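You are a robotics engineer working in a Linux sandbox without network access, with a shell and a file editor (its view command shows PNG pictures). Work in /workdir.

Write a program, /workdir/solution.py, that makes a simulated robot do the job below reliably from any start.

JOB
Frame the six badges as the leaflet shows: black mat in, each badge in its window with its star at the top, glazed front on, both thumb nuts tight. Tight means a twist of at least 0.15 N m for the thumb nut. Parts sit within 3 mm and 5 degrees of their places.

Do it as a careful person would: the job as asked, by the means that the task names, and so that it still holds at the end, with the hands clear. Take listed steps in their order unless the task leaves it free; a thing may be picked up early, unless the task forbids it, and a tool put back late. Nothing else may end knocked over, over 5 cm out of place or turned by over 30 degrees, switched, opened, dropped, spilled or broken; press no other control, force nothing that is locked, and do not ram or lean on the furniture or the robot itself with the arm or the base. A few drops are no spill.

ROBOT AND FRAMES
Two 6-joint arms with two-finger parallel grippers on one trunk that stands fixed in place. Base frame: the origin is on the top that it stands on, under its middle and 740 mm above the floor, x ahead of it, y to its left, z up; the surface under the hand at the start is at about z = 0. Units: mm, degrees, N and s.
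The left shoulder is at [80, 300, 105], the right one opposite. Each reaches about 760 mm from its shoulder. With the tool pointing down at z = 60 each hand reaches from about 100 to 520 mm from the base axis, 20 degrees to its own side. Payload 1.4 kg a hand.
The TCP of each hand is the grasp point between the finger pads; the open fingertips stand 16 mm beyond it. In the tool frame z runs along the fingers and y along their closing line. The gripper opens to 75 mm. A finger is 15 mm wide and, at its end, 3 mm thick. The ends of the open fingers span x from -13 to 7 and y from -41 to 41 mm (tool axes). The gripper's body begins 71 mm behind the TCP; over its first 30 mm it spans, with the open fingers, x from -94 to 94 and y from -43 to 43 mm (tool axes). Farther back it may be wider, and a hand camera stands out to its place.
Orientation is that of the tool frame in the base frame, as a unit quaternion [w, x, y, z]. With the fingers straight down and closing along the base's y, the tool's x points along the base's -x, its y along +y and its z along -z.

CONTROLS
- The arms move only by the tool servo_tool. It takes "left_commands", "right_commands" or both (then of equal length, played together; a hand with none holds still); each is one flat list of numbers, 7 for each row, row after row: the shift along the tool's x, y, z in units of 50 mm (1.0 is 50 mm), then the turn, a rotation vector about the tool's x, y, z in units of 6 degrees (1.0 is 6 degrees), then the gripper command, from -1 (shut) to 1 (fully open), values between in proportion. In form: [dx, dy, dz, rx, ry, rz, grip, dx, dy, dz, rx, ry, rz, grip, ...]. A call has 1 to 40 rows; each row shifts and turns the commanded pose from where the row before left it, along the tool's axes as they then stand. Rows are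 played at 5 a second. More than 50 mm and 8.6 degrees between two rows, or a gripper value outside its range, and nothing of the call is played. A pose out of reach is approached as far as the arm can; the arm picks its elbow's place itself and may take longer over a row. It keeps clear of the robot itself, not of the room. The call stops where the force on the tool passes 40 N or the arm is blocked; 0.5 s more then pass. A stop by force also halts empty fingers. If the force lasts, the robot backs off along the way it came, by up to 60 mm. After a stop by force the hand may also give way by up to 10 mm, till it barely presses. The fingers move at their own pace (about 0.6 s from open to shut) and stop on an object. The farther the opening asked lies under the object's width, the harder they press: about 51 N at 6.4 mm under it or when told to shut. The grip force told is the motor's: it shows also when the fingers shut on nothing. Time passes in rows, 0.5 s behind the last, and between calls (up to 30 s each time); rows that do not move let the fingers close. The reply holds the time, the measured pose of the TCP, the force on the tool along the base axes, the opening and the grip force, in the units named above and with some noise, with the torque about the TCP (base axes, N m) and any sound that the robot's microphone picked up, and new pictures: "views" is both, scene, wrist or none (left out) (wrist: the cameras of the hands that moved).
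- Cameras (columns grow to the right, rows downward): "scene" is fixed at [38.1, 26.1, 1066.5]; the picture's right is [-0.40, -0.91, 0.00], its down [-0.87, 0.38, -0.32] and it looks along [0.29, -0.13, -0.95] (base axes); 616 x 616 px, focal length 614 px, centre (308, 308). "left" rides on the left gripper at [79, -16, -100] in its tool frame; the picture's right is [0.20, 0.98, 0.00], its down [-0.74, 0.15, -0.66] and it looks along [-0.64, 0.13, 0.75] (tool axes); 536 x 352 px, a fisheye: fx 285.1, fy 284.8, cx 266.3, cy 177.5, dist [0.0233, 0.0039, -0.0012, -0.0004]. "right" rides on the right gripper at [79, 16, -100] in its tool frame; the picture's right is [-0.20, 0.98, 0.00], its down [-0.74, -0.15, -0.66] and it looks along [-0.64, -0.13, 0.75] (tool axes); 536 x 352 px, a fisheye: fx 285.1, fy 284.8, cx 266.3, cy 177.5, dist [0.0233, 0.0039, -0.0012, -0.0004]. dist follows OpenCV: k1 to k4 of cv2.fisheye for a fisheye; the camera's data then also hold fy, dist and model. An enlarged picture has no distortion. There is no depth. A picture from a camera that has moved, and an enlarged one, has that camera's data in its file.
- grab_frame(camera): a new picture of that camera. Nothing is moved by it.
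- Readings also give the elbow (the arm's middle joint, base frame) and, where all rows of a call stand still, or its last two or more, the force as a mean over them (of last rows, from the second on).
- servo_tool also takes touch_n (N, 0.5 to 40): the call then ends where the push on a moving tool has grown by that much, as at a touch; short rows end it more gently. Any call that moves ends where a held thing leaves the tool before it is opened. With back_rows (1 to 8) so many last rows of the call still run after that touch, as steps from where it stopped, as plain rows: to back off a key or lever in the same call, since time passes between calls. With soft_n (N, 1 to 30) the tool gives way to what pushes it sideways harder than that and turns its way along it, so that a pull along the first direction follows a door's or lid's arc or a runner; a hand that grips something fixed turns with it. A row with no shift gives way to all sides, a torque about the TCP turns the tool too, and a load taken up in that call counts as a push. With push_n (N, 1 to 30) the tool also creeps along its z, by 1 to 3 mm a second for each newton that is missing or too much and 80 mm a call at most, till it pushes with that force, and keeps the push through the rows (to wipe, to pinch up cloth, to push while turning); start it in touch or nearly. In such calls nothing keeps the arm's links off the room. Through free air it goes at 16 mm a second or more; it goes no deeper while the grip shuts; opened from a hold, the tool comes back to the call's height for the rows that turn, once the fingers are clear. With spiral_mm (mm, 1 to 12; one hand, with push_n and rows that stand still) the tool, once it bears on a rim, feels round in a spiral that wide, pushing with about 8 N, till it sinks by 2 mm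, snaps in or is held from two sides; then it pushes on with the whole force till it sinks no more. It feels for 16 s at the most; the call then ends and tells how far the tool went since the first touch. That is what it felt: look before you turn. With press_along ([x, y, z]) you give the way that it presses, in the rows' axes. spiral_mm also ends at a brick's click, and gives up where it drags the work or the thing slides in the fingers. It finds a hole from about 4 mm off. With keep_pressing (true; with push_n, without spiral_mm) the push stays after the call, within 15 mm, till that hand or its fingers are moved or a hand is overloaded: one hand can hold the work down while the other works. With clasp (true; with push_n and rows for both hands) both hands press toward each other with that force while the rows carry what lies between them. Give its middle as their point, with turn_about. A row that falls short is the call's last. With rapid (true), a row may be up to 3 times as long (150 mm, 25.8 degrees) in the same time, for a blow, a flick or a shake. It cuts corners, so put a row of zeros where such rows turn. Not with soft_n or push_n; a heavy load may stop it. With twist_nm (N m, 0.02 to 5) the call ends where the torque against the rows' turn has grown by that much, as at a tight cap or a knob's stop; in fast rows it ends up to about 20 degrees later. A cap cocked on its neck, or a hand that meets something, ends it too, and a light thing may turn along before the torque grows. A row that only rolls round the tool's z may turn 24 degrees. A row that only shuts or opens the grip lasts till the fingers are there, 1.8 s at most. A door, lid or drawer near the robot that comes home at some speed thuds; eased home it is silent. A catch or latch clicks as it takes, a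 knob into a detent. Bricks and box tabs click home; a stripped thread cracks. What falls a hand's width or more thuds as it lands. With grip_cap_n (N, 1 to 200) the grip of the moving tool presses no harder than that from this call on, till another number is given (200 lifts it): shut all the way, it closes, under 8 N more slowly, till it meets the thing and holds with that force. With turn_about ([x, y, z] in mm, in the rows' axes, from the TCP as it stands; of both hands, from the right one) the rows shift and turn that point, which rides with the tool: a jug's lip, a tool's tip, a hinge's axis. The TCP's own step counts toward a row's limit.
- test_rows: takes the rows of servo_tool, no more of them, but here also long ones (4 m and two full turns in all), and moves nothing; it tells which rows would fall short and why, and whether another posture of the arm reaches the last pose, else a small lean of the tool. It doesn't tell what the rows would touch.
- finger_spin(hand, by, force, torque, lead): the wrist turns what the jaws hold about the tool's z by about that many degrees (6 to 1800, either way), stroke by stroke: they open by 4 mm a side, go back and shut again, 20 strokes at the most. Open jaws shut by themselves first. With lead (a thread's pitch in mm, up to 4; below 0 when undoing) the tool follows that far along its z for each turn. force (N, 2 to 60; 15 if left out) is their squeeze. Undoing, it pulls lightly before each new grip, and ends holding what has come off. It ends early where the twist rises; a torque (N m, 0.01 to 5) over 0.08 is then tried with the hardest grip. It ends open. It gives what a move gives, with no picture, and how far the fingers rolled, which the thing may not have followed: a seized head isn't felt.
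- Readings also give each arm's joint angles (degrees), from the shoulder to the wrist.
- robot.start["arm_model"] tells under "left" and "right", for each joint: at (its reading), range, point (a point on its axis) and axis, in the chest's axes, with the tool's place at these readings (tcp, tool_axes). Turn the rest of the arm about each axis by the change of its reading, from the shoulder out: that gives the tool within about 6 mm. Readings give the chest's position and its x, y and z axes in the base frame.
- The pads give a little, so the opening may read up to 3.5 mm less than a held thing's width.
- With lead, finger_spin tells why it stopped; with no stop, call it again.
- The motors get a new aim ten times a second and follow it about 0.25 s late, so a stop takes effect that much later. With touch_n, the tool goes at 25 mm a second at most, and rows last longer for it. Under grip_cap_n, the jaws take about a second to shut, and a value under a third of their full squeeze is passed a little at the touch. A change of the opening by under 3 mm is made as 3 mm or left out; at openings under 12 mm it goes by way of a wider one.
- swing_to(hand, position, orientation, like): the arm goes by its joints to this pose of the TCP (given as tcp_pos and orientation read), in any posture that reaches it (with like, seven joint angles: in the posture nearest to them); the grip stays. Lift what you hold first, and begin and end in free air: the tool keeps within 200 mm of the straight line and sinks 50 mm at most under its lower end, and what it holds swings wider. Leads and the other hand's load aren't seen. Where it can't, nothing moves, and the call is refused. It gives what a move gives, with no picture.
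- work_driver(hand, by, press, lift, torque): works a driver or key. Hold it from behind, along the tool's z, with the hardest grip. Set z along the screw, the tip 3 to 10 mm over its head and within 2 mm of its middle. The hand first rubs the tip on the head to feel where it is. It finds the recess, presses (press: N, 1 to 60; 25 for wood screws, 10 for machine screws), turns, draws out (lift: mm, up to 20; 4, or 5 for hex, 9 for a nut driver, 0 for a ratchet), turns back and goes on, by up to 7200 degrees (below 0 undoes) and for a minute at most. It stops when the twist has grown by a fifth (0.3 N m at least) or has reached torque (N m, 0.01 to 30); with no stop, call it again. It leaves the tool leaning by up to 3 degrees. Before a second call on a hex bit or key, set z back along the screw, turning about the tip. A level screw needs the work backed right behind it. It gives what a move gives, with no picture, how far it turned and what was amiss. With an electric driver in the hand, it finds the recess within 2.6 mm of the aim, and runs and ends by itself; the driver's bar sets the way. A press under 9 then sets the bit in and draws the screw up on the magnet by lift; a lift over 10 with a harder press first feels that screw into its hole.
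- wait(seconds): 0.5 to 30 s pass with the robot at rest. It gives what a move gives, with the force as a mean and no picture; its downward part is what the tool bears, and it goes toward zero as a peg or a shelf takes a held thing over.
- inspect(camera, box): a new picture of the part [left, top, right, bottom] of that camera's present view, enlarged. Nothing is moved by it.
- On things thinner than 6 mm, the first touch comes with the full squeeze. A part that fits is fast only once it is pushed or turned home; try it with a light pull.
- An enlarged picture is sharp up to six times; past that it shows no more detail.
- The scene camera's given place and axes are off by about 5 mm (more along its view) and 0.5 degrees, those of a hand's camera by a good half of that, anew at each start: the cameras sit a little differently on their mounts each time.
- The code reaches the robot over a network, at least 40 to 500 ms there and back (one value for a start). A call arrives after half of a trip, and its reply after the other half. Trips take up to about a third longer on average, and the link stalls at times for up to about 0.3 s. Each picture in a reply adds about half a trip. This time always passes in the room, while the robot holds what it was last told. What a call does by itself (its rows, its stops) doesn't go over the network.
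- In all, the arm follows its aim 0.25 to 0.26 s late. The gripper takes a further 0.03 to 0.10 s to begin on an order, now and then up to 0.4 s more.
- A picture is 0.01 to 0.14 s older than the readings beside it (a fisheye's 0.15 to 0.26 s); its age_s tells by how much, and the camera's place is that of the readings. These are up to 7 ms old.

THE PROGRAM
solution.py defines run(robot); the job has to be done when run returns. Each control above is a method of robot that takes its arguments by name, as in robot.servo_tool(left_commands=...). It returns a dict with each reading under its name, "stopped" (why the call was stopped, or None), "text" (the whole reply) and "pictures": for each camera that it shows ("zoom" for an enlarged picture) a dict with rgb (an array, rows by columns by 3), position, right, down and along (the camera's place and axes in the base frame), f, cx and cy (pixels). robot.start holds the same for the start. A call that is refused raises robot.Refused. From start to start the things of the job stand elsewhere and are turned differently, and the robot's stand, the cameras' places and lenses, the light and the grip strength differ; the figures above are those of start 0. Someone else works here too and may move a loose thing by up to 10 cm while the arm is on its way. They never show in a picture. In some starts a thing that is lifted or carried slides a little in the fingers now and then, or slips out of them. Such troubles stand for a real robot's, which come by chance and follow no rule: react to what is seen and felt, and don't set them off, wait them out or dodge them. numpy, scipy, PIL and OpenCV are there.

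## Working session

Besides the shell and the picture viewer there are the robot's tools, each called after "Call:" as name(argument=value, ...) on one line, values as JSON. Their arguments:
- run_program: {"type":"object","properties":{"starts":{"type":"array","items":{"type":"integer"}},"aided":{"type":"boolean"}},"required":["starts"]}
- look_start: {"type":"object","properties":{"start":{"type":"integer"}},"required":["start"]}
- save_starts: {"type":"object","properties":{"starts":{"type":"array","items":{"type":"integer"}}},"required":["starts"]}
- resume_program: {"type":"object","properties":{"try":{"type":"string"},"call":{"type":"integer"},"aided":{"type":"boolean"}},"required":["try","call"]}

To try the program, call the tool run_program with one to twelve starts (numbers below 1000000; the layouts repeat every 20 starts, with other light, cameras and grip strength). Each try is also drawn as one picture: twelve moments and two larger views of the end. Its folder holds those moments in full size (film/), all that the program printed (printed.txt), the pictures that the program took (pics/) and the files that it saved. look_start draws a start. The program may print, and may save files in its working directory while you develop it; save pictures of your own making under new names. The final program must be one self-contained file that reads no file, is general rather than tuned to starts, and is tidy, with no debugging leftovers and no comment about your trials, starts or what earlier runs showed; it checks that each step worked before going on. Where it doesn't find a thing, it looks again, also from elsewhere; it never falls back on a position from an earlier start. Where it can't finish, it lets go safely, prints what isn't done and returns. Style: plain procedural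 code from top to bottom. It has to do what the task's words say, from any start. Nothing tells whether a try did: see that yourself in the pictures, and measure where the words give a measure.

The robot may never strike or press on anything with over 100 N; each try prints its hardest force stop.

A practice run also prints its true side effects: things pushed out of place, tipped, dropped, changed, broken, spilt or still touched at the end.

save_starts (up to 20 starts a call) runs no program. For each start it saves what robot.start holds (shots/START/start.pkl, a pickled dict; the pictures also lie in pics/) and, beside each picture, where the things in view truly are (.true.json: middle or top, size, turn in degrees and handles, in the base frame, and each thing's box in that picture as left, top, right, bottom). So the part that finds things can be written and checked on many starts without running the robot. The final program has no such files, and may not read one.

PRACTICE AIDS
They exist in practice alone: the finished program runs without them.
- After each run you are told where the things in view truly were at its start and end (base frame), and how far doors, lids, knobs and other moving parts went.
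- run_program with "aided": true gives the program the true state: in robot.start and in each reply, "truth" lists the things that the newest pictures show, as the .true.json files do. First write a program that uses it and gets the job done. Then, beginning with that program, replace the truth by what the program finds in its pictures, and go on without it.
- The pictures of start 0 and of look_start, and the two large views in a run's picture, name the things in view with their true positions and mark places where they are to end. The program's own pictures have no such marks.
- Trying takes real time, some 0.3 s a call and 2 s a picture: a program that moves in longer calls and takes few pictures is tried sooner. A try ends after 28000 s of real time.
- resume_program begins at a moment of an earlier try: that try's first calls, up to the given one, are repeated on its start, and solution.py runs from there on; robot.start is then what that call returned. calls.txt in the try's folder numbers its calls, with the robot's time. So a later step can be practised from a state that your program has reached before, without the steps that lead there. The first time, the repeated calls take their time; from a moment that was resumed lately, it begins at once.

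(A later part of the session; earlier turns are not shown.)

```bash
cd /workdir; cat src/b_motion.py src/g_run.py dev/hooks.py dev/x2.py dev/x8.py dev/ed.py dev/lg.sh
```

```text
# ---------------------------------------------------------------- moving

def take_readings(reply):
    for hand, arm in arms.items():
        w, *vector = reply[hand + "_orientation"]
        size = max(np.linalg.norm(vector), 1e-9)
        frame = pose(reply[hand + "_tcp_pos"], np.array(vector) / size * np.degrees(2 * np.arctan2(size, w)))
        read = np.array(reply[hand + "_joint angles"])[JOINTS]
        joints = unchain(hand, frame, read)
        arm["joints"] = read if joints is None else joints
        arm["gap"] = reply[hand + "_finger_gap"]
    return reply


def send(hand, rows, **options):
    for first in range(0, len(rows), 40):
        commands = [float(value) for row in rows[first:first + 40] for value in (*row, arms[hand]["grip"])]
        reply = take_readings(robot.servo_tool(**{hand + "_commands": commands}, **options))
        if reply["stopped"]:
            arms[hand]["slack"] = SAG / FRICTION
            break
    return reply


def aim_for(hand, joints):
    """The commanded pose under which the joints, trailing by their friction, stand at these angles."""
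    arm = arms[hand]
    reach = bearing(hand, carry(tool(hand, joints), (0, 0, -100)))[1]
    return chain(hand, joints - SAG + arm["slack"] * (arm["friction"] + FRICTION_PER_MM * reach))[0]


def follow(hand, path, **options):
    """Leads the joints through path."""
    arm, rows = arms[hand], []
    joints = arm["joints"]
    aim = aim_for(hand, joints)
    for goal in path:
        arm["slack"] = np.where(np.abs(goal - joints) > 0.01, np.sign(goal - joints), arm["slack"])
        step = difference(aim_for(hand, goal), aim)
        count = int(max(np.linalg.norm(step[:3]) / 48, np.linalg.norm(step[3:]) / 8.3)) + 1
        for _ in range(count):
            rows.append(np.r_[step[:3] @ aim[:3, :3] / 50, step[3:] @ aim[:3, :3] / 6] / count)
            aim = moved(aim, step[:3] / count, step[3:] / count)
        joints = goal
    arm["parked"] = False
    return send(hand, rows, **options)


def line(hand, start, end, stride):
    """Joint angles along the straight way between two poses, stride mm apart."""
    step = difference(end, start)
    count = int(max(np.linalg.norm(step[:3]) / stride, np.linalg.norm(step[3:5]) / 5)) + 1
    path = [solve_leaning(hand, moved(start, step[:3] * share, step[3:] * share))
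            for share in np.linspace(0, 1, count + 1)[1:]]
    return path


def underhang(hand, frame):
    """How far the fingertips, or what they hold, reach below the TCP in this pose."""
    arm = arms[hand]
    points = [(-7, 0, FINGERTIP), (7, 0, FINGERTIP)]
    if arm["held"]:
        points = np.vstack([points, carry(arm["in hand"], np.vstack(solids(arm["held"])))])
    return frame[2, 3] - carry(frame, points)[:, 2].min()


def travel(hand, goal):
    """Goes to goal up, across and down, with the other hand out of the way."""
    if not arms[OTHER[hand]]["parked"]:
        park(OTHER[hand])
    go_over(hand, goal)


def go_over(hand, goal):
    start = tool(hand)
    ends = [raised(frame, max(0, CLEAR_HEIGHT + underhang(hand, frame) - frame[2, 3])) for frame in (start, goal)]
    step = difference(goal, start)
    if np.linalg.norm(step[:2]) < 15 and np.linalg.norm(step[3:]) < 10:
        path = line(hand, start, goal, 8)
    else:
        path = line(hand, start, ends[0], 12)
        first, last = path[-1], solve_leaning(hand, ends[1])
        count = int(max(np.linalg.norm(step[:2]) / 28, np.abs(last - first).max() / 7)) + 1
        for share in np.linspace(0, 1, count + 1)[1:]:
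            between = tool(hand, first + share * (last - first))
            between[:3, 3] = ends[0][:3, 3] + share * (ends[1][:3, 3] - ends[0][:3, 3])
            path.append(solve_leaning(hand, between))
        path += line(hand, ends[1], goal, 12)
    expect_free(follow(hand, path + path[-1:]))


def expect_free(reply):
    if reply["stopped"]:
        raise RuntimeError(f"a move was stopped: {reply['stopped']}")


def park(hand):
    go_over(hand, hand_pose((270, SIDE[hand] * 390, 100), SIDE[hand] * 15))
    arms[hand]["parked"] = True


def feel_friction(hand):
    """Rocks all joints to and fro. What they lose of each swing is twice the friction not yet allowed for."""
    arm, losses = arms[hand], []
    middle = arm["joints"]
    for side in (1, -1, 1, -1, 1, -1, 1):
        goal = middle + side * np.array([1, 1, -1, 1.5, 1.5, 1.5])
        expect_free(follow(hand, np.linspace(arm["joints"], goal, 9)[1:]))
        losses.append(np.sign(goal - middle) * (goal - arm["joints"]))
    arm["friction"] = arm["friction"] + np.clip(np.mean(losses[1:], 0) / 2, -0.5, 0.5)


def settle(hand, goal, within, tries, lever=0):
    """Brings the tool exactly to goal. Every joint backs off and comes in slowly from the side
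    from which it will go on down, so that friction and backlash are the same each time."""
    arm = arms[hand]
    joints = solve_leaning(hand, goal, 3.0)
    down = np.linalg.solve(chain(hand, joints + arm["offsets"])[1], [0, 0, -1, 0, 0, 0])
    back = np.where(np.abs(down) > 0.02, np.sign(down), 1) * [0.8, 0.6, 0.7, 0.7, 0.8, 1.0]
    blocked = 0
    for attempt in range(tries):
        end = joints if attempt < 2 else (joints + arm["joints"]) / 2
        path = line(hand, tool(hand), tool(hand, end - back), 8)
        expect_free(follow(hand, path + [end - back * share for share in (1, 0.9, 0.7, 0.5, 0.3, 0.15, 0.05, 0)]))
        error = difference(tool(hand, joints), tool(hand))
        blocked = blocked + 1 if attempt > 0 and error[2] < -3.5 else 0
        if blocked > 1:
            raise RuntimeError(f"something is in the way of the {hand} hand")
        if np.hypot(np.linalg.norm(error[:2]), lever * np.radians(error[5])) < within and abs(error[2]) < within + 1.2:
            break
    return error


def sink(hand, height, stride=2.0, **options):
    """Moves straight down (or up) until the TCP is at this height."""
    start = tool(hand)
    path = line(hand, start, raised(start, height - start[2, 3]), stride)
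    for joints in path:
        joints[[0, 4, 5]] = arms[hand]["joints"][[0, 4, 5]]
    return follow(hand, path, **options)


def set_gap(hand, gap, force=None):
    arms[hand]["grip"] = float(np.clip(gap / 37.5 - 1, -1, 1))
    options = {"grip_cap_n": force} if force else {}
    return send(hand, [np.zeros(6)] * 2, **options)


# ---------------------------------------------------------------- the job

def get_ready():
    for hand in arms:
        park(hand)
        feel_friction(hand)
        park(hand)
    search("box")
    things["box"] = pose(np.r_[things["box"][:2, 3], BOX_TOP], (0, 0, yaw_of(things["box"])))
    for hand in arms:
        calibrate(hand)
    return True


def find_box_again(closed):
    """Looks whether the box has been moved, and takes along what is noted as being on it."""
    before, name = things["box"], "front" if closed else "box"
    on_it = {other: inverse(before) @ frame for other, frame in things.items()
             if np.all(np.abs(carry(inverse(before), frame[:3, 3])[:2]) < FRAME_OUTER)}
    centre = things[name][:3, 3]
    if look_for(nearest_hand(centre), name, centre, 120):
        box = things[name] @ inverse(on_it[name])
        things.update({other: box @ frame for other, frame in on_it.items()})


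def persist(step, *arguments):
    """Tries a step until it has worked, clearing up after each mishap."""
    for attempt in range(8):
        try:
            if attempt:
                free_hands()
            if attempt and step is not get_ready:
                find_box_again(step is put_nut)
            if step(*arguments):
                return True
        except (RuntimeError, robot.Refused) as trouble:
            print(f"Trouble: {trouble}.")
    return False


def withdraw():
    """Lets go of anything still held and takes both hands clear of the work."""
    for action, arguments in ((free_hands, ()), (park, ("left",)), (park, ("right",))):
        try:
            action(*arguments)
        except (RuntimeError, robot.Refused) as trouble:
            print(f"Trouble: {trouble}.")


def run(the_robot):
    global robot
    robot = the_robot
    for hand in SIDE:
        set_up_arm(hand)
    steps = [("measuring the arms", get_ready), ("the mat", put_mat),
             *((f"the {name} badge", put_badge, name) for name in WINDOWS),
             ("checking the badges", survey_badges), ("the glazed front", put_front),
             *((f"the {name}", put_nut, name) for name in STUDS)]
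    while steps and persist(*steps[0][1:]):
        del steps[0]
    withdraw()
    print("Not done: " + ", ".join(step[0] for step in steps) + "." if steps else "The badges are framed.")


# ======== development hooks ========
import pickle as _pk, time as _time, os as _os, copy as _copy, types as _types, traceback as _tb
from PIL import Image as _Image
np.set_printoptions(linewidth=220, suppress=True, precision=2)
_D = dict(n=0, calls=0, t0=_time.time(), clock=0, log=open('log.txt', 'w'), depth=0)
def six(T): return np.r_[T[:3, 3], difference(T, levelled(T))[3:5], yaw_of(T)]
def say(*a): print(f"[{_D['calls']:3d} {_D['clock']:4.0f}s]", *a, file=_D['log'], flush=True)
def _wrap_robot(real):
    w = _types.SimpleNamespace(start=real.start, Refused=real.Refused)
    def mk(name):
        def f(**k):
            _D['calls'] += 1
            r = getattr(real, name)(**k)
            _D['clock'] = r.get('clock', _D['clock'])
            if name != 'inspect': _D['last'] = r
            if name not in ('inspect', 'grab_frame') and [l for l in r['text'].split('\n') if l.strip() and not l.startswith(('left', 'right', 'chest', 'clock', 'head'))]:
                say('!!', name, {a: b for a, b in k.items() if 'commands' not in a}, '|', r.get('stopped'), '|', [l for l in r['text'].split('\n') if not l.startswith(('left', 'right', 'chest', 'clock'))], 'gaps', r.get('left_finger_gap'), r.get('right_finger_gap'))
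            return r
        return f
    for n in ('servo_tool', 'inspect', 'grab_frame', 'wait', 'finger_spin', 'test_rows', 'swing_to'): setattr(w, n, mk(n))
    return w
_look = look
def look(camera, points):
    p = _look(camera, points); _D['n'] += 1; p['id'] = _D['n']
    _Image.fromarray(p['rgb']).save(f"p{_D['n']:03d}.png")
    meta = {k: v for k, v in p.items() if k not in ('rgb', 'colour', 'free')}
    meta.update(cam=camera, things=dict(things), seats=dict(seats), arm=dict(arms[camera]) if camera in arms else None, tool=tool(camera) if camera in arms else None)
    _pk.dump(meta, open(f"p{_D['n']:03d}.pkl", 'wb')); return p
_fit = fit
def fit(pictures, shape, guess, spread, reach, *a, **k):
    T, q = _fit(pictures, shape, guess, spread, reach, *a, **k)
    with open('fits.pkl', 'ab') as f: _pk.dump(dict(ids=[p['id'] for p in pictures], shape=shape, guess=guess, spread=spread, reach=reach, T=T, q=q, free=[np.packbits(p['free'] > .5) for p in pictures] if q > .4 or reach < 12 and shape not in ('ring', 'nut') else None), f)
    if shape != 'ring' and not (shape == 'nut' and spread[5] == 15 and q < .75) and (q > .4 or reach < 12 and shape != 'nut') and not (shape == 'badge' and reach < 1): say('  fit', [p['id'] for p in pictures], shape, six(T), 'd', difference(T, guess), f'q {q:.2f}')
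    return T, q
def _trace(name):
    f = globals().get(name)
    if f is None: return
    def g(*a, **k):
        short = lambda v: six(v) if isinstance(v, np.ndarray) and v.shape == (4, 4) else '..' if isinstance(v, (list, dict)) or callable(v) else v
        if name in _BEFORE: say('>', name, *map(short, a))
        try: r = f(*a, **k)
        except RuntimeError as e:
            if not hasattr(e, 'told'): e.told = 1; say('XX', name, e)
            raise
        if name == 'spot': say('  spot', a[0]['id'], a[1], r, six(things[a[1]]) if r else '')
        elif name in _AFTER: say(' ', name, *map(short, a), '->', *(map(short, r) if isinstance(r, tuple) else [short(r)]))
        return r
    g.tag = name; globals()[name] = g
_BEFORE = ['start_nut', 'find_box_again', 'survey_badges', 'search', 'calibrate', 'pick_up', 'put_mat', 'put_badge', 'put_front', 'put_nut', 'relay', 'set_down', 'lower']
_AFTER = ['settle', 'adjust', 'choose_grasp', 'misplacement', 'spot']
for _n in set(_BEFORE + _AFTER): _trace(_n)
def force(hand): return np.array(_D['last'][hand + '_ft_force'])
_sink = sink
def sink(hand, height, *a, **k):
    s = tool(hand); r = _sink(hand, height, *a, **k)
    say('  sink', hand, f'{s[2,3]:.1f}->{height:.1f}', 'err', difference(tool(hand), raised(s, height - s[2, 3])), 'F', force(hand)); return r
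_set_gap = set_gap
def set_gap(hand, gap, *a, **k):
    r = _set_gap(hand, gap, *a, **k); say('  gap', hand, gap, '->', arms[hand]['gap'], r[hand + '_gripper_force']); return r
def checkpoint(tag):
    _pk.dump(dict(arms=arms, things=things, seats=seats, start={k: v for k, v in robot.start.items() if k != 'truth'}, calls=_D['calls']), open(f'state_{tag}.pkl', 'wb')); say('== checkpoint', tag, 'real', round(_time.time() - _D['t0']))
def restore(real, tag):
    "after resume_program: takes the state of the try named in /workdir/tmp/resume.txt"
    global robot
    st = _pk.load(open(f"/workdir/runs/{open('/workdir/tmp/resume.txt').read().strip()}/state_{tag}.pkl", 'rb'))
    robot = _wrap_robot(real); robot.start = st['start']; arms.update(st['arms']); [a.setdefault('friction', FRICTION) for a in arms.values()]; things.update(st["things"]); seats.update(st.get("seats", {})); _D['calls'] = st['calls']
    take_readings(robot.wait(seconds=0.5))
def begin(real):
    global robot
    robot = _wrap_robot(real)
    for h in SIDE: set_up_arm(h)
_run, _persist = run, persist
def persist(step, *a):
    r = _persist(step, *a); tag = (a[0] if a else getattr(step,'tag',step.__name__)).replace(' ', '_'); say('STEP', tag, r); checkpoint(tag); return r
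_stroke = stroke
def stroke(hand):
    r = _stroke(hand); say('  stroke', hand, r); return r
_watch_nut = watch_nut
def watch_nut(hand, name):
    r = _watch_nut(hand, name); say('  watch_nut', r, 'F', force(hand)); return r
_find_stud = find_stud
def find_stud(hand, name):
    r = _find_stud(hand, name); say('  find_stud', r); return r
_search = search
def search(name):
    try: return _search(name)
    except RuntimeError as e:
        if 'nowhere' in str(e): checkpoint('lost'); raise KeyError(str(e))
        raise
_free_hands = free_hands
def free_hands():
    _D['mishaps'] = _D.get('mishaps', 0) + 1; checkpoint(f"mishap{_D['mishaps']}"); return _free_hands()
def run(real):
    try: _run(_wrap_robot(real))
    except Exception: print(_tb.format_exc()[-600:])
# stress test: the whole flow with induced drops; nuts only started
def truth(*words):
    r = robot.grab_frame(camera='scene')
    t = r.get('truth', []); t = t.get('things', t) if isinstance(t, dict) else t
    for t in t:
        if any(w in t['name'] for w in words): say('TRUTH', t['name'], t['centre'], 'yaw', t['yaw'], 'tilt', t['tilt'])
for _n in ['hand_over', 'set_upright']:
    _BEFORE.append(_n); _trace(_n)
_rng = np.random.default_rng(int(_os.getcwd().split('start')[-1]))
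_plan = {'mat': int(_rng.random() < .6), 'front': int(_rng.random() < .75), 'nut': 2}
for _n in _rng.choice(list(WINDOWS), 2, replace=False): _plan[_n] = 1
_carry_over = carry_over
def carry_over(hand, goal, height, within=2.0):
    name = arms[hand]['held']
    if not _plan.get(name) or height == 12 or _D.get('off'): return _carry_over(hand, goal, height, within)
    _plan[name] -= 1; share = _rng.uniform(.15, 1.35); tilt = 0
    if share > 1: _carry_over(hand, goal @ pose((*_rng.uniform(-7, 7, 2), 0), (0, 0, _rng.uniform(-5, 5))), height)
    else:
        start, end = tool(hand), raised(goal, height) @ inverse(arms[hand]['in hand'])
        mid = moved(start, difference(end, start)[:3] * share, (0, 0, share * wrapped(yaw_of(end) - yaw_of(start))))
        mid = raised(mid, CLEAR_HEIGHT + underhang(hand, mid) - mid[2, 3])
        if kind_of(name) in ('badge', 'nut') and _rng.random() < .8:
            for tilt in (_rng.uniform(45, 80), 55, 45, 30, 0):
                trial = hand_pose(np.r_[mid[:2, 3], 75 + max(0, tilt - 50) * 1.8], bearing(hand, mid[:3, 3])[0], tilt)
                if solve(hand, trial, 6) is not None: mid = trial; break
        travel(hand, mid)
    set_gap(hand, arms[hand]['gap'] + 10); set_gap(hand, 0, 25)
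    say('DROP', name, f'share {share:.2f} tilt {tilt:.0f} at', tool(hand)[:3, 3]); _D['dropped'] = name
    raise RuntimeError('induced drop')
_free_hands = free_hands
def free_hands():
    _D['mishaps'] = _D.get('mishaps', 0) + 1; checkpoint(f"mishap{_D['mishaps']}"); _free_hands()
    if 'dropped' in _D: truth(_D.pop('dropped'))
_search = search
def search(name):
    try: return _search(name)
    except RuntimeError as e:
        if 'nowhere' in str(e): checkpoint('lost'); raise KeyError(str(e))
        raise
_persist = persist
def persist(step, *a):
    r = _persist(step, *a); tag = (a[0] if a else getattr(step,'tag',step.__name__)).replace(' ', '_'); say('STEP', tag, r); checkpoint(tag); return r
def put_nut(name):
    hand = nearest_hand(place_of(name)[:3, 3])
    if name == 'right nut' and 'second' not in _D: _D['second'] = 1; _plan['nut'] = 1
    if not look_at_stud(hand, name): start_nut(name)
    if not look_at_stud(hand, name): raise RuntimeError('not on its stud')
    return True
_run = run
def run(real):
    try: _run(_wrap_robot(real))
    except Exception: print(_tb.format_exc()[-600:])
def sub(p, old, new, count=1):
    s=open(p).read(); assert old in s, (p, old); open(p,'w').write(s.replace(old,new,count))
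def between(p, a, b, new):
    s=open(p).read(); i=s.index(a); j=s.index(b,i) if b else len(s); open(p,'w').write(s[:i]+new+s[j:])
A,B,C,D,H,F,G=['/workdir/src/'+n+'.py' for n in 'a_base b_motion c_vision d_find e_handle f_steps g_run'.split()]
#!/bin/bash
# lg.sh RUN_START FROM_PATTERN [N]: brief log
sed -n "/$2/,\$p" /workdir/runs/$1/log.txt | grep -vE ' gap | sink |  fit |  settle |grip .*None|> lower|misplacement|> look_again' | cut -c1-150 | head -${3:-40}
```

```bash
cd /workdir; cat src/c_vision.py
```

```text
# ---------------------------------------------------------------- pictures

def camera_pose(picture):
    u, _, vt = np.linalg.svd(np.array([picture["right"], picture["down"], picture["along"]]).T)
    frame = pose(picture["position"])
    frame[:3, :3] = u @ vt
    return frame


def project(picture, points):
    """Pixel places and depths of points in an enlarged picture."""
    local = carry(inverse(picture["pose"]), points)
    depth = np.maximum(local[..., 2], 1.0)
    return local[..., :2] / depth[..., None] * picture["f"] + (picture["cx"], picture["cy"]), depth


def sample(image, places):
    places = np.clip(places, -1e4, 1e4).astype(np.float32)
    return cv2.remap(image, places[..., 0], places[..., 1], cv2.INTER_LINEAR)


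def zoom_box(camera, points):
    """The part of the camera's plain view that holds these points."""
    data = robot.start["pictures"][camera]
    frame = camera_pose(data) if camera == "scene" else tool(camera) @ arms[camera]["mount"]
    local = carry(inverse(frame), points)
    aside = np.hypot(local[:, 0], local[:, 1]) + 1e-9
    angle = np.arctan2(aside, local[:, 2])
    spread = angle * (1 + data["dist"][0] * angle ** 2) if "dist" in data else np.tan(np.minimum(angle, 1.4))
    places = local[:, :2] * (data["f"] * spread / aside)[:, None] + (data["cx"], data["cy"])
    size = np.array(data["rgb"].shape[1::-1])
    border = np.array([0 if camera == "scene" else 45, 0])
    low = np.clip(places.min(0), border, size - border - 40)
    high = np.clip(places.max(0), low + 40, size - border)
    return [int(value) for value in (*low, *high)]


def look(camera, points):
    """An enlarged picture of these points, with its true pose and the pixels that the hand leaves free."""
    picture = dict(robot.inspect(camera=camera, box=zoom_box(camera, points))["pictures"]["zoom"])
    picture["pose"] = camera_pose(picture)
    picture["free"] = np.pad(np.ones(np.array(picture["rgb"].shape[:2]) - 8, np.float32), 4)
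    picture["colour"] = cv2.GaussianBlur(picture["rgb"].astype(np.float32), (0, 0), 0.7)
    if camera != "scene":
        arm = arms[camera]
        picture["pose"] = tool(camera) @ arm["mount"]
        cover(picture, tool(camera), gripper_solids(arm["gap"]))
    return picture


def cover(picture, frame, pieces):
    """Marks what these convex pieces hide."""
    free = picture["free"].copy()
    for corners in pieces:
        places, _ = project(picture, carry(frame, corners))
        cv2.fillConvexPoly(free, cv2.convexHull(np.clip(places, -2e4, 2e4).astype(np.int32)), 0)
    picture["free"] = free


def block(x, y, z):
    return np.array([(a, b, c) for a in x for b in y for c in z], float)


def gripper_solids(gap):
    pieces = [block((-40, 10), (-52, 52), (-100, -68))]
    for side in (-1, 1):
        tip = block((-8, 8), side * (gap / 2 + np.array([-1, 4.5])), (17,))
        middle = block((-36, 9), side * (gap / 2 + np.array([-1, 12])), (-22,))
        root = block((-36, 10), side * (gap / 2 + np.array([-1, 24])), (-50, -72))
        pieces += [np.vstack([tip, middle]), np.vstack([middle, root])]
    return pieces


# ---------------------------------------------------------------- what the things look like

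def arc(radius, z=0.0, centre=(0, 0), count=40):
    """Points of a circle, with their tangents."""
    angle = (np.arange(count) + 0.5) * 2 * np.pi / count
    cos, sin = np.cos(angle), np.sin(angle)
    return np.c_[centre[0] + radius * cos, centre[1] + radius * sin, np.full(count, z), -sin, cos, 0 * cos]


def stretch(start, end, count):
    """Points of a straight edge, with their tangents."""
    start, along = np.array(start, float), np.subtract(end, start)
    shares = (np.arange(count) + 1.0) / (count + 1)
    return np.c_[start + np.outer(shares, along), np.tile(along / np.linalg.norm(along), (count, 1))]


def reverse(edge):
    return edge * [1, 1, 1, -1, -1, -1]


def rectangle(half, z=0.0, count=30):
    corners = [(x * half[0], y * half[1], z) for x, y in ((-1, -1), (1, -1), (1, 1), (-1, 1), (-1, -1))]
    return np.vstack([stretch(start, end, count) for start, end in zip(corners, corners[1:])])


def star_corners():
    angle = np.arange(10) * np.pi / 5
    radius = np.tile(STAR_RADII, 5)
    return np.c_[STAR_OFFSET + radius * np.cos(angle), radius * np.sin(angle), np.zeros(10)]


def solids(name):
    """Convex pieces that enclose a thing."""
    kind = kind_of(name)
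    heights = (0, -THICKNESS[kind])
    if kind == "mat":
        return [block((-65, 65), (-95, 95), heights)]
    if kind in ("box", "front"):
        return [block(x, y, heights) for side in (-1, 1) for x, y in (
            ((side * 64, side * 86), (-116, 116)), ((-86, 86), (side * 94, side * 116)))]
    radius = BADGE_RADIUS if kind == "badge" else NUT_RADIUS
    return [np.vstack([arc(radius + 0.5, z, count=16)[:, :3] for z in heights])]


def outward(edge):
    return np.c_[edge[:, 4], -edge[:, 3], edge[:, 5]]


def facing(edge, eye):
    """How far the upright face under each point of an edge is turned toward the eye, from -1 to 1."""
    sight = eye - edge[:, :3]
    return (sight * outward(edge)).sum(1) / np.linalg.norm(sight, axis=1)


def silhouette(radius, top, bottom, eye):
    """The outer edge of an upright cylinder."""
    rim, foot, side = arc(radius, top), arc(radius, bottom), facing(arc(radius, top), eye)
    flank = radius * heading(np.degrees(np.arctan2(eye[1], eye[0])) + 90)
    count = int((top - bottom) * 0.6 * side.max())
    return np.vstack([rim[side < 0] if eye[2] > top else reverse(rim[side > 0]),
                      foot[side > 0.1] if eye[2] > bottom else reverse(foot[side < 0]),
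                      stretch(flank + (0, 0, bottom), flank + (0, 0, top), max(count, 0)),
                      stretch((0, 0, top) - flank, (0, 0, bottom) - flank, max(count, 0))])


def beside(edge, radius, top, bottom, eye):
    """The points of an edge that show neither before nor behind an upright cylinder."""
    sight = eye - edge[:, :3]
    ends = np.sort((np.array([top, bottom]) - edge[:, 2:3]) / (sight[:, 2:] + 1e-9))
    share = np.clip(-(edge[:, :2] * sight[:, :2]).sum(1) / (sight[:, :2] ** 2).sum(1), *ends.T)
    return edge[np.linalg.norm(edge[:, :2] + share[:, None] * sight[:, :2], axis=1) > radius + 0.3]


def nut_outline(eye):
    head, collar = (NUT_RADIUS, -0.5, -NUT_GRIP), (COLLAR_RADIUS, -NUT_GRIP, -THICKNESS["nut"])
    edges = [beside(silhouette(*head, eye), *collar, eye), beside(silhouette(*collar, eye), *head, eye)]
    rim, slope = arc(NUT_RADIUS, -0.5), eye[2] / np.linalg.norm(eye)
    bore = arc(BORE_RADIUS, 0 if slope > 0 else -THICKNESS["nut"], count=30)
    if abs(slope) > 0.3:
        edges.append((bore if slope > 0 else reverse(bore))[facing(bore, eye) < 0.1])
    if slope > 0.6:
        edges.append(reverse(rim[facing(rim, eye) > 0.2]))
    return np.vstack(edges)


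def outline(shape, eye):
    """The edges that show from eye, in the thing's frame, each with the marked side on its left.
    A badge has three shapes: its "ring", the whole print of a "badge", and the plain disc of its colour."""
    if shape in ("box", "front"):
        edge = np.vstack([rectangle(FRAME_OUTER), reverse(rectangle(FRAME_INNER))])
        edge = edge[np.abs(facing(edge, eye) - 0.07) > 0.08]
        chamfer_shows = ((eye - edge[:, :3]) * (outward(edge) + (0, 0, 1))).sum(1) > 0
        edge[:, :3] -= CHAMFER * np.where(chamfer_shows[:, None], (0, 0, 1), outward(edge))
        return edge
    if shape == "mat":
        windows = [reverse(arc(WINDOW_RADIUS, -0.6, middle)) for middle in WINDOWS.values()]
        edge = np.vstack([rectangle(MAT_HALF, -0.6), *windows])
        return edge[facing(edge, eye) < 0]
    if shape == "window":
        edge = reverse(arc(WINDOW_RADIUS, -0.6, count=120))
        return edge[facing(edge, eye) < 0]
    if shape == "nut":
        return nut_outline(eye)
    if shape in HUES:
        return silhouette(BADGE_RADIUS, -2, -THICKNESS["badge"], eye)
    if shape == "stud":
        tip, flank = arc(STUD_RADIUS, -1.5), STUD_RADIUS * heading(np.degrees(np.arctan2(eye[1], eye[0])) + 90)
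        return np.vstack([tip[facing(tip, eye) < 0], stretch(flank - (0, 0, 5), flank - (0, 0, 1.5), 8),
                          stretch(-flank - (0, 0, 1.5), -flank - (0, 0, 5), 8)])
    if shape == "display":
        edge = outline("badge", eye)
        return np.vstack([np.c_[carry(seat, edge[:, :3]), edge[:, 3:] @ seat[:3, :3].T] for seat in seats.values()])
    ring = [arc(RING_RADII[1], count=60), reverse(arc(RING_RADII[0], count=60))]
    star = star_corners()
    points = [stretch(start, end, 3) for start, end in zip(star, np.roll(star, -1, 0))]
    return np.vstack(ring + (points if shape == "badge" else []))


def marking(colour, shape):
    """A grey picture in which the marked side of a shape's edges is the brighter one."""
    red, green, blue = np.moveaxis(colour, 2, 0)
    if shape in ("box", "front"):
        return np.log(blue + 20) * 2 + 8 * (blue - green) / (red + green + blue + 30)
    if shape in ("mat", "window"):
        return -np.log(red + green + 20)
    if shape in ("nut", "stud"):
        return np.log((red + 8) / (blue + 8)) * 2
    if shape in HUES:
        tint = np.cos(np.radians(HUES[shape] - np.array([0, 120, 240], np.float32)))
        return np.log(colour + 12) @ tint
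    return np.minimum(np.minimum(red, green), blue) / 100


# ---------------------------------------------------------------- measuring a pose from edges

def find_edges(picture, grey, points, tangents, reach):
    """Searches across each expected edge. Gives the places found, the search directions and the contrasts."""
    places, depth = project(picture, points)
    along = project(picture, points + 0.1 * tangents)[0] - places
    along /= np.linalg.norm(along, axis=1)[:, None] + 1e-9
    across = np.c_[-along[:, 1], along[:, 0]]
    span = np.clip(reach * picture["f"] / depth, 2, 70)[:, None]
    steps = np.arange(-np.ceil(span.max()) - 3, np.ceil(span.max()) + 3.1, 0.5)
    lanes = [places[:, None] + steps[:, None] * across[:, None] + side * along[:, None] for side in (-1.5, 0, 1.5)]
    colour = sum(sample(picture["colour"], lane) for lane in lanes) / 3
    level = sum(sample(grey, lane) for lane in lanes) / 3
    free = sample(picture["free"], lanes[1]) > 0.99
    contrast = (level[:, :-8] - level[:, 8:]) * (free[:, :-8] & free[:, 8:])
    steep = np.maximum(np.linalg.norm(colour[:, 2:-6] - colour[:, 6:-2], axis=2), 30 * (level[:, 2:-6] - level[:, 6:-2]))
    steps = steps[4:-4]
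    score = steep * np.clip(contrast / 0.2, 0, 1) * (1 - 0.5 * (steps / span) ** 2) * (np.abs(steps) <= span)
    row, best = np.arange(len(points)), np.clip(score.argmax(1), 1, len(steps) - 2)
    before, peak, after = (steep[row, best + k] for k in (-1, 0, 1))
    offset = steps[best] + 0.25 * np.clip((before - after) / np.minimum(before - 2 * peak + after, -1e-6), -2, 2)
    shows = free[:, len(steps) // 2 + 4] & (depth > 20)
    return places + offset[:, None] * across, across, shows, np.where(score[row, best] > 4, contrast[row, best], 0)


def fit(pictures, shape, guess, spread, reach):
    """Refines a guessed pose, good to about spread, on the edges within reach mm of it.
    Gives the pose and the share of the expected edges that it agrees with."""
    greys = [marking(picture["colour"], shape) for picture in pictures]
    frame, doubt = guess, np.diag(1 / np.array(spread, float) ** 2)
    for stage in [reach * 0.6 ** k for k in range(12) if reach * 0.6 ** k > 0.5] + [0.5, 0.4]:
        found = []
        for picture, grey in zip(pictures, greys):
            edge = outline(shape, carry(inverse(frame), picture["pose"][:3, 3]))
            places, across, shows, contrast = find_edges(
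                picture, grey, carry(frame, edge[:, :3]), edge[:, 3:] @ frame[:3, :3].T, stage)
            found.append((picture, edge[shows, :3], places[shows], across[shows], contrast[shows] > 0.1))
        for _ in range(4):
            normal, pull, agreed = doubt.copy(), doubt @ difference(guess, frame), []
            for picture, points, places, across, sharp in found:
                points = carry(frame, points)
                now, depth = project(picture, points)
                miss = ((places - now) * across).sum(1)
                lean = ((now - (picture["cx"], picture["cy"])) * across).sum(1)
                slope = np.c_[across * picture["f"], -lean] / depth[:, None] @ picture["pose"][:3, :3].T
                rows = np.c_[slope, np.radians(np.cross(points - frame[:3, 3], slope))]
                tolerance = np.maximum(0.5, 0.3 * stage * picture["f"] / depth)
                weight = sharp / (tolerance ** 2 + miss ** 2) / 4
                normal += rows.T @ (rows * weight[:, None])
                pull += rows.T @ (weight * miss)
                agreed.append(sharp & (np.abs(miss) < 2 * tolerance))
            step = np.linalg.solve(normal, pull)
            frame = moved(frame, step[:3], step[3:])
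    agreed = np.concatenate(agreed)
    return frame, agreed.sum() / max(len(agreed), 0.3 * len(edge))


def measure(pictures, shape, guess, spread, reach):
    """As fit, but searches farther afield if few edges agree."""
    best = fit(pictures, shape, guess, spread, reach)
    if best[1] < 0.85:
        wide = fit(pictures, shape, guess, 2 * np.array(spread), 2.2 * reach)
        best = wide if wide[1] > best[1] + 0.05 else best
    return best


# ---------------------------------------------------------------- spotting things in a view from above

def from_above(picture, image, centre, half, step):
    """The image as it would show from straight above on the level plane through centre."""
    axis = np.arange(-half, half + 0.01, step)
    grid = np.stack(np.meshgrid(axis, axis, [0], indexing="ij"), -1)[:, :, 0] + centre
    places, depth = project(picture, grid)
    blur = np.clip(0.35 * step * picture["f"] / depth[len(axis) // 2, len(axis) // 2], 0.3, 3)
    free = sample(picture["free"], places) * (depth > 20)
    return sample(cv2.GaussianBlur(image, (0, 0), blur), places), free, grid


def stencil(kind, step, yaw):
    """Where a thing turned by yaw shows its mark, and where it does not."""
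    size = 160 if kind in ("box", "front", "mat") else 23 if kind in ("badge", "nut") else 32
    axis = np.arange(-(size // step), size // step + 1) * step
    x, y = np.meshgrid(axis, axis, indexing="ij")
    radius = np.hypot(x, y)
    cos, sin, _ = heading(yaw)
    x, y = np.abs(x * cos + y * sin), np.abs(y * cos - x * sin)
    if kind == "badge":
        return np.abs(radius - np.mean(RING_RADII)) < 0.8, np.abs(radius - 22) < 1
    if kind == "nut":
        return radius < 11, np.abs(radius - 19) < 4
    if kind in HUES:
        return radius < 20, np.abs(radius - 28) < 3
    if kind == "mat":
        inside = np.minimum(MAT_HALF[0] - x, MAT_HALF[1] - y)
        window = np.hypot(x - 31, np.minimum(y, np.abs(y - 61)))
        return (inside > 0) & (window > WINDOW_RADIUS), (window < WINDOW_RADIUS - 3) | (np.abs(inside + 8) < 6)
    rail = np.abs(np.minimum(FRAME_OUTER[0] - x, FRAME_OUTER[1] - y) - 10)
    return rail < 10, (rail > 12) & (rail < 26)


def mark_from_above(picture, kind, centre, half, step):
    colour, free, grid = from_above(picture, picture["colour"], centre, half, step)
    red, green, blue = np.moveaxis(colour, 2, 0)
    if kind == "badge":
        white = cv2.morphologyEx(colour.min(2), cv2.MORPH_TOPHAT, np.ones((5, 5)))
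        mark = np.clip(cv2.dilate(white, np.ones((3, 3))) / 50, 0, 1)
    elif kind == "nut" or kind in HUES:
        tint = marking(colour, kind)
        ground = cv2.medianBlur(np.uint8(np.clip(tint * 60, 90 if kind == "nut" else 30, 255)), 81) / 60
        mark = np.clip((tint - ground - 0.15) / 0.3, 0, 1)
    elif kind == "mat":
        mark = np.clip((120 - colour.max(2)) / 50, 0, 1) * np.clip((45 - np.abs(red - blue)) / 20, 0, 1)
    else:
        mark = np.clip(np.maximum(20 * (np.minimum(red, blue) - green) / (red + green + blue + 30),
                                  (blue - 225) / 20), 0, 1)
    return mark.astype(np.float32), free.astype(np.float32), grid


def candidates(picture, kind, centre, half, count):
    """The likeliest poses of things of this kind, at the height of centre and within half of it."""
    step, margin, yaws = (0.7, 25, [0]) if kind in ("badge", "nut") else (1.5, 40, [0])
    if kind in ("box", "front", "mat"):
        step, margin, yaws = 3.0, 130, range(-90, 90, 4)
    mark, free, grid = mark_from_above(picture, kind, centre, half + margin, step)
    scores = []
    for yaw in yaws:
        marked, plain = ((part / part.sum()).astype(np.float32) for part in stencil(kind, step, yaw))
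        scores.append(cv2.filter2D((1.5 * mark - 0.5) * free, -1, marked, borderType=cv2.BORDER_CONSTANT)
                      - cv2.filter2D(mark * free, -1, plain, borderType=cv2.BORDER_CONSTANT))
    score, turn = np.max(scores, 0), np.argmax(scores, 0)
    score[np.abs(grid - centre).max(2) > half] = 0
    result = []
    for _ in range(count):
        best = np.unravel_index(score.argmax(), score.shape)
        if score[best] < 0.1:
            break
        result.append(pose(grid[best], (0, 0, yaws[turn[best]])))
        score[np.linalg.norm(grid - grid[best], axis=2) < margin] = 0
    return result
```

```bash
cd /workdir; cat src/d_find.py
```

```text
# ---------------------------------------------------------------- recognising things

def face(picture, frame, points):
    """The colours at points of a thing's top face, and whether they show."""
    places = project(picture, carry(frame, points))[0][None]
    return sample(picture["colour"], places)[0], sample(picture["free"], places)[0] > 0.99


def disc_points(radius, step):
    axis = np.arange(-radius, radius + 0.01, step)
    points = block(axis, axis, [0])
    return points[np.hypot(points[:, 0], points[:, 1]) < radius]


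def read_badge(picture, frame):
    """The badge's colour, the turn of its star, and how well star and lettering match the face."""
    points = disc_points(16.5, 0.5)
    colours, shows = face(picture, frame, points)
    if shows.mean() < 0.5:
        return None, 0, 0
    colours, (x, y, _) = colours[shows], points[shows].T
    white, turns = colours.min(1), np.arange(0, 360, 3)[:, None]
    up, aside = (np.cos(np.radians(turn)) * x + np.sin(np.radians(turn)) * y for turn in (turns, turns + 90))
    from_point = np.abs(wrapped(np.degrees(np.arctan2(aside, up - STAR_OFFSET)), 72))
    star = np.hypot(up - STAR_OFFSET, aside) * np.interp(from_point, (0, 36), 1 / np.array(STAR_RADII)) < 1
    rows = np.vstack([white, star + 0.55 * ((np.abs(up + 5) < 4) & (np.abs(aside) < 12))])
    glare = np.linalg.qr(np.c_[x * 0 + 1, x, y, x * x, x * y, y * y])[0]
    rows = rows - rows @ glare @ glare.T
    scores = rows[1:] @ rows[0] / np.linalg.norm(rows[1:], axis=1) / np.hypot(np.linalg.norm(rows[0]), 200)
    ground = np.median(colours[white <= np.percentile(white, 30)], axis=0)
    hue, saturation, _ = cv2.cvtColor(ground[None, None] / 255, cv2.COLOR_RGB2HSV)[0, 0]
    name = min(HUES, key=lambda colour: abs(wrapped(hue - HUES[colour])))
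    return name if saturation > 0.25 else None, turns[scores.argmax(), 0], scores.max()


def has_right_inside(picture, kind, frame):
    """Tells the two frames apart: the box shows its pale floor or the black mat, the front shows dim glass."""
    web = np.vstack([block([0], range(-80, 81, 8), [-10]), block(range(-56, 57, 8), (-30.5, 30.5), [-10])])
    inside, shows = face(picture, frame, web)
    rail, rail_shows = face(picture, frame, rectangle((75, 105))[:, :3])
    if shows.sum() < 8 or rail_shows.sum() < 10:
        return False
    low, middle = np.percentile(inside[shows, 1], (30, 50)) / np.median(rail[rail_shows, 1])
    return low > 0.32 if kind == "front" else low < 0.32 or middle > 0.83


def recognise_badge(picture, guess, spread):
    frame, share = fit([picture], "ring", guess, spread, 3)
    name, turn, match = read_badge(picture, frame) if share > 0.6 else (None, 0, 0)
    if not name or match < 0.4:
        return None, None
    return name, fit([picture], "badge", frame @ pose(turn=(0, 0, turn)), spread, 0.8)[0]


def recognise_disc(picture, name, guess, spread):
    """A badge that leans or lies on its face is first found by its colour."""
    spread = (*spread[:3], 12, 12, 1)
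    frame, share = measure([picture], name, guess, spread, 5)
    colour, _, match = read_badge(picture, frame)
    if share < 0.7 or colour != name:
        return None, None
    found = recognise_badge(picture, frame, spread)
    if found[0] or match > 0.25:
        return found
    return name, fit([picture], name, frame @ pose((0, 0, -10), (180, 0, 0)), spread, 3)[0]


def recognise_nut(picture, guess, spread):
    """A nut may also lean on its collar, lie on its side or stand on its head."""
    frame, share = fit([picture], "nut", guess, spread, 5)
    if 0.2 < share < 0.88:
        turns = [tilt * heading(angle) for tilt in (44, 90) for angle in range(0, 360, 30)] + [(180, 0, 0)]
        middle = frame @ pose((0, 0, -5)) if share > 0.4 else guess
        other, its_share = max((fit([picture], "nut", middle @ pose(turn=turn) @ pose((0, 0, 5)),
                                    (*spread[:3], 3, 3, 15), 4) for turn in turns), key=lambda result: result[1])
        if its_share > max(0.78, share + 0.08):
            return "nut", other
    return ("nut", frame) if share > 0.6 else (None, None)


def recognise(picture, kind, guess, spread):
    """Measures a candidate. Gives its name and pose, or two Nones if it is not of that kind."""
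    if kind == "badge":
        return recognise_badge(picture, guess, spread)
    if kind == "nut":
        return recognise_nut(picture, guess, spread)
    if kind in HUES:
        return recognise_disc(picture, kind, guess, spread)
    frame, share = measure([picture], kind, guess, spread, 12)
    if kind == "mat" and 0.4 < share < 0.85:
        shifted = [fit([picture], kind, frame @ pose((0, y, 0)), spread, 5) for y in (-61, 61)]
        frame, share = max([(frame, share), *shifted], key=lambda result: result[1])
    if share < (0.7 if kind == "mat" else 0.6) or (kind != "mat" and not has_right_inside(picture, kind, frame)):
        return None, None
    if kind == "front" and np.all(np.abs(difference(frame, things["box"])[:3]) < (20, 20, 8)):
        return None, None
    return kind, frame @ pose(turn=(0, 0, wrapped(yaw_of(frame), 180) - yaw_of(frame)))


def spot(picture, name, centre, half, spread):
    """Looks for a thing within half of centre and notes it, with any other badge that shows."""
    kind, seen = kind_of(name), False
    heights = {"badge": (centre[2], 23, 11), "nut": (centre[2], 30, 12)}.get(kind, (centre[2], centre[2] - 12))
    for mounted in STUDS.keys() & things.keys() if kind == "nut" else ():
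        cover(picture, things[mounted], [2.2 * piece for piece in solids(mounted)])
    for shape in dict.fromkeys((kind, name)):
        for height in heights:
            for guess in candidates(picture, shape, np.r_[centre[:2], height], half, 6 if shape in ("badge", "nut") else 2):
                if seen and shape != "badge":
                    break
                found, frame = recognise(picture, shape, guess, spread)
                if found:
                    things[found], seen = frame, seen or found == name
            if seen:
                return True
    return False


def around(centre, radius):
    return arc(radius, centre[2], centre[:2], 12)[:, :3]


def nearest_hand(point):
    return min(arms, key=lambda hand: bearing(hand, point)[1])


def view_pose(hand, centre, roll=0.0, height=100.0):
    """A pose from which the hand's camera looks down on centre, clear of the leaflet behind the box."""
    azimuth, distance = bearing(hand, centre)
    tips = np.r_[centre[:2], height] - heading(azimuth) * (distance - np.clip(distance, 190, 490))
    if "box" in things:
        tips[0] = min(tips[0], things["box"][0, 3] + 125)
    return hand_pose(tips, azimuth + roll)


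def look_for(hand, name, centre, half, roll=0.0):
    if arms[hand]["gap"] < 70:
        set_gap(hand, 75)
    travel(hand, view_pose(hand, centre, roll))
    size = half + (25 if kind_of(name) in ("badge", "nut") else 110)
    return spot(look(hand, around(centre, size)), name, centre, half, arms[hand]["spread"])


def look_again(name):
    """Looks with a hand's camera around the place where the thing was last seen, and forgets that place if in vain."""
    centre = things.pop(name)[:3, 3]
    return look_for(nearest_hand(centre), name, centre, 110)


def search(name):
    """Finds a thing: where it was last seen, then with the scene camera, then hand over the whole table."""
    height = {"box": BOX_TOP, "front": 34}.get(name, 22)
    if name in things and look_again(name):
        return
    middle = things["box"][:2, 3] if "box" in things else (330, 0)
    likely = {"box": 0, "front": 260, "nut": 260}.get(name, -260)
    for y in sorted((-260, 0, 260), key=lambda y: abs(y - likely)):
        for hand in arms:
            if not arms[hand]["parked"]:
                park(hand)
        centre = np.array([middle[0], middle[1] + y, height], float)
        if spot(look("scene", around(centre, 260)), name, centre, 230, [40, 40, 10, 1, 1, 6]) and look_again(name):
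            return
    grid = [(x, y) for y in range(-390, 391, 130) for x in (-30, 100, -160)]
    for roll in (0, 60):
        for x, y in sorted(grid, key=lambda place: abs(place[1] - likely)):
            centre = np.array([max(170, middle[0] + x), middle[1] + y, height], float)
            hand = nearest_hand(centre)
            if look_for(hand, name, centre, 110, roll * SIDE[hand]):
                return
    raise RuntimeError(f"the {name} is nowhere to be seen")


# ---------------------------------------------------------------- calibration on the box

def fingertip_sightings(hand):
    """Each fingertip's apex in the tool frame, with the ray along which the camera sees it."""
    arm, frame = arms[hand], tool(hand)
    apexes = [np.array([6.7, side * (arm["gap"] / 2 + 1.55), 15]) for side in (-1, 1)]
    picture = look(hand, carry(frame, block((-3, 17), (-50, 50), [15])))
    brightness, result = picture["colour"].max(2), []
    for apex in apexes:
        up = np.cross((0, 1, 0), apex - arm["mount"][:3, 3])
        aside, along = np.meshgrid(np.arange(-9, 9, 0.1), np.arange(-14, 10, 0.1))
        points = apex + aside[..., None] * (0, 1, 0) + along[..., None] * up / np.linalg.norm(up)
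        patch = sample(brightness, project(picture, carry(frame, points))[0])
        finger, ground = np.percentile(patch[:40], 10), np.median(patch)
        _, labels, boxes, _ = cv2.connectedComponentsWithStats(np.uint8(patch < 0.6 * finger + 0.4 * ground))
        dark = labels == 1 + boxes[1:, 4].argmax()
        top = np.flatnonzero(dark.sum(1) >= 5).max()
        if ground > 1.5 * finger and 30 < top < len(patch) - 5 and dark[top - 14:top - 4].sum() < 400:
            seen = points[top, int(round(np.nonzero(dark[top - 14:top - 4])[1].mean()))]
            ray = carry(inverse(arm["mount"]), seen)
            result.append((apex, ray / np.linalg.norm(ray)))
    return result


def adjust(hand, views, tips):
    """Fits the joints' zero points, the arm's footing and the camera's mount. Gives each view's misfit."""
    arm = arms[hand]
    usual = np.array([3] * 6 + [30, 30, 10, 0.5, 0.5] + [3, 3, 3, 0.3, 0.3, 0.3])

    def misfits(values):
        arm["offsets"], arm["base"] = values[:6], pose(values[6:9], (*values[9:11], 0))
        arm["mount"] = moved(arm["stated mount"], values[11:14], values[14:17])
        result = [difference(tool(hand, joints) @ arm["mount"] @ seen, things["box"]) / [1, 1, 0.7, 0.2, 0.2, 0.2]
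                  for joints, seen in views]
        result += [np.cross(carry(inverse(arm["mount"]), apex), ray) / 0.15 for apex, ray in tips]
        return np.concatenate(result + [values / usual])

    best = least_squares(misfits, np.zeros(len(usual)), loss="soft_l1", f_scale=2)
    return np.abs(misfits(best.x)[:6 * len(views)]).reshape(-1, 6).max(1)


def calibrate(hand):
    """The joints read some degrees wrong, so the hand first measures itself against the box and its own fingers."""
    arm, views, tips = arms[hand], [], []
    for back, roll, height in ((0, 0, 110), (-10, 75, 85), (-20, -75, 110), (70, 20, 135), (-45, 0, 70),
                               (20, 40, 120), (20, -40, 90), (0, -20, 130)):
        box = things["box"]
        centre = box[:3, 3]
        travel(hand, view_pose(hand, centre - heading(bearing(hand, centre)[0]) * back, roll, height))
        if len(tips) < 4:
            tips += fingertip_sightings(hand)
        picture = look(hand, carry(box, rectangle((100, 130))[:, :3]))
        if spot(picture, "box", centre, 30 if views else 90, [30, 30, 15, 4, 4, 6]):
            views.append((arm["joints"], inverse(picture["pose"]) @ things["box"]))
            things["box"] = box
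            misfits = adjust(hand, views, tips)
            if len(views) >= 4 and misfits.max() > 5:
                del views[misfits.argmax()]
                adjust(hand, views, tips)
        if len(views) >= 5 and len(tips) >= 2:
            break
    if len(views) < 4 or len(tips) < 2:
        raise RuntimeError(f"the {hand} hand could not be calibrated")
    arm["spread"] = [20, 20, 6, 1.5, 1.5, 6]
```

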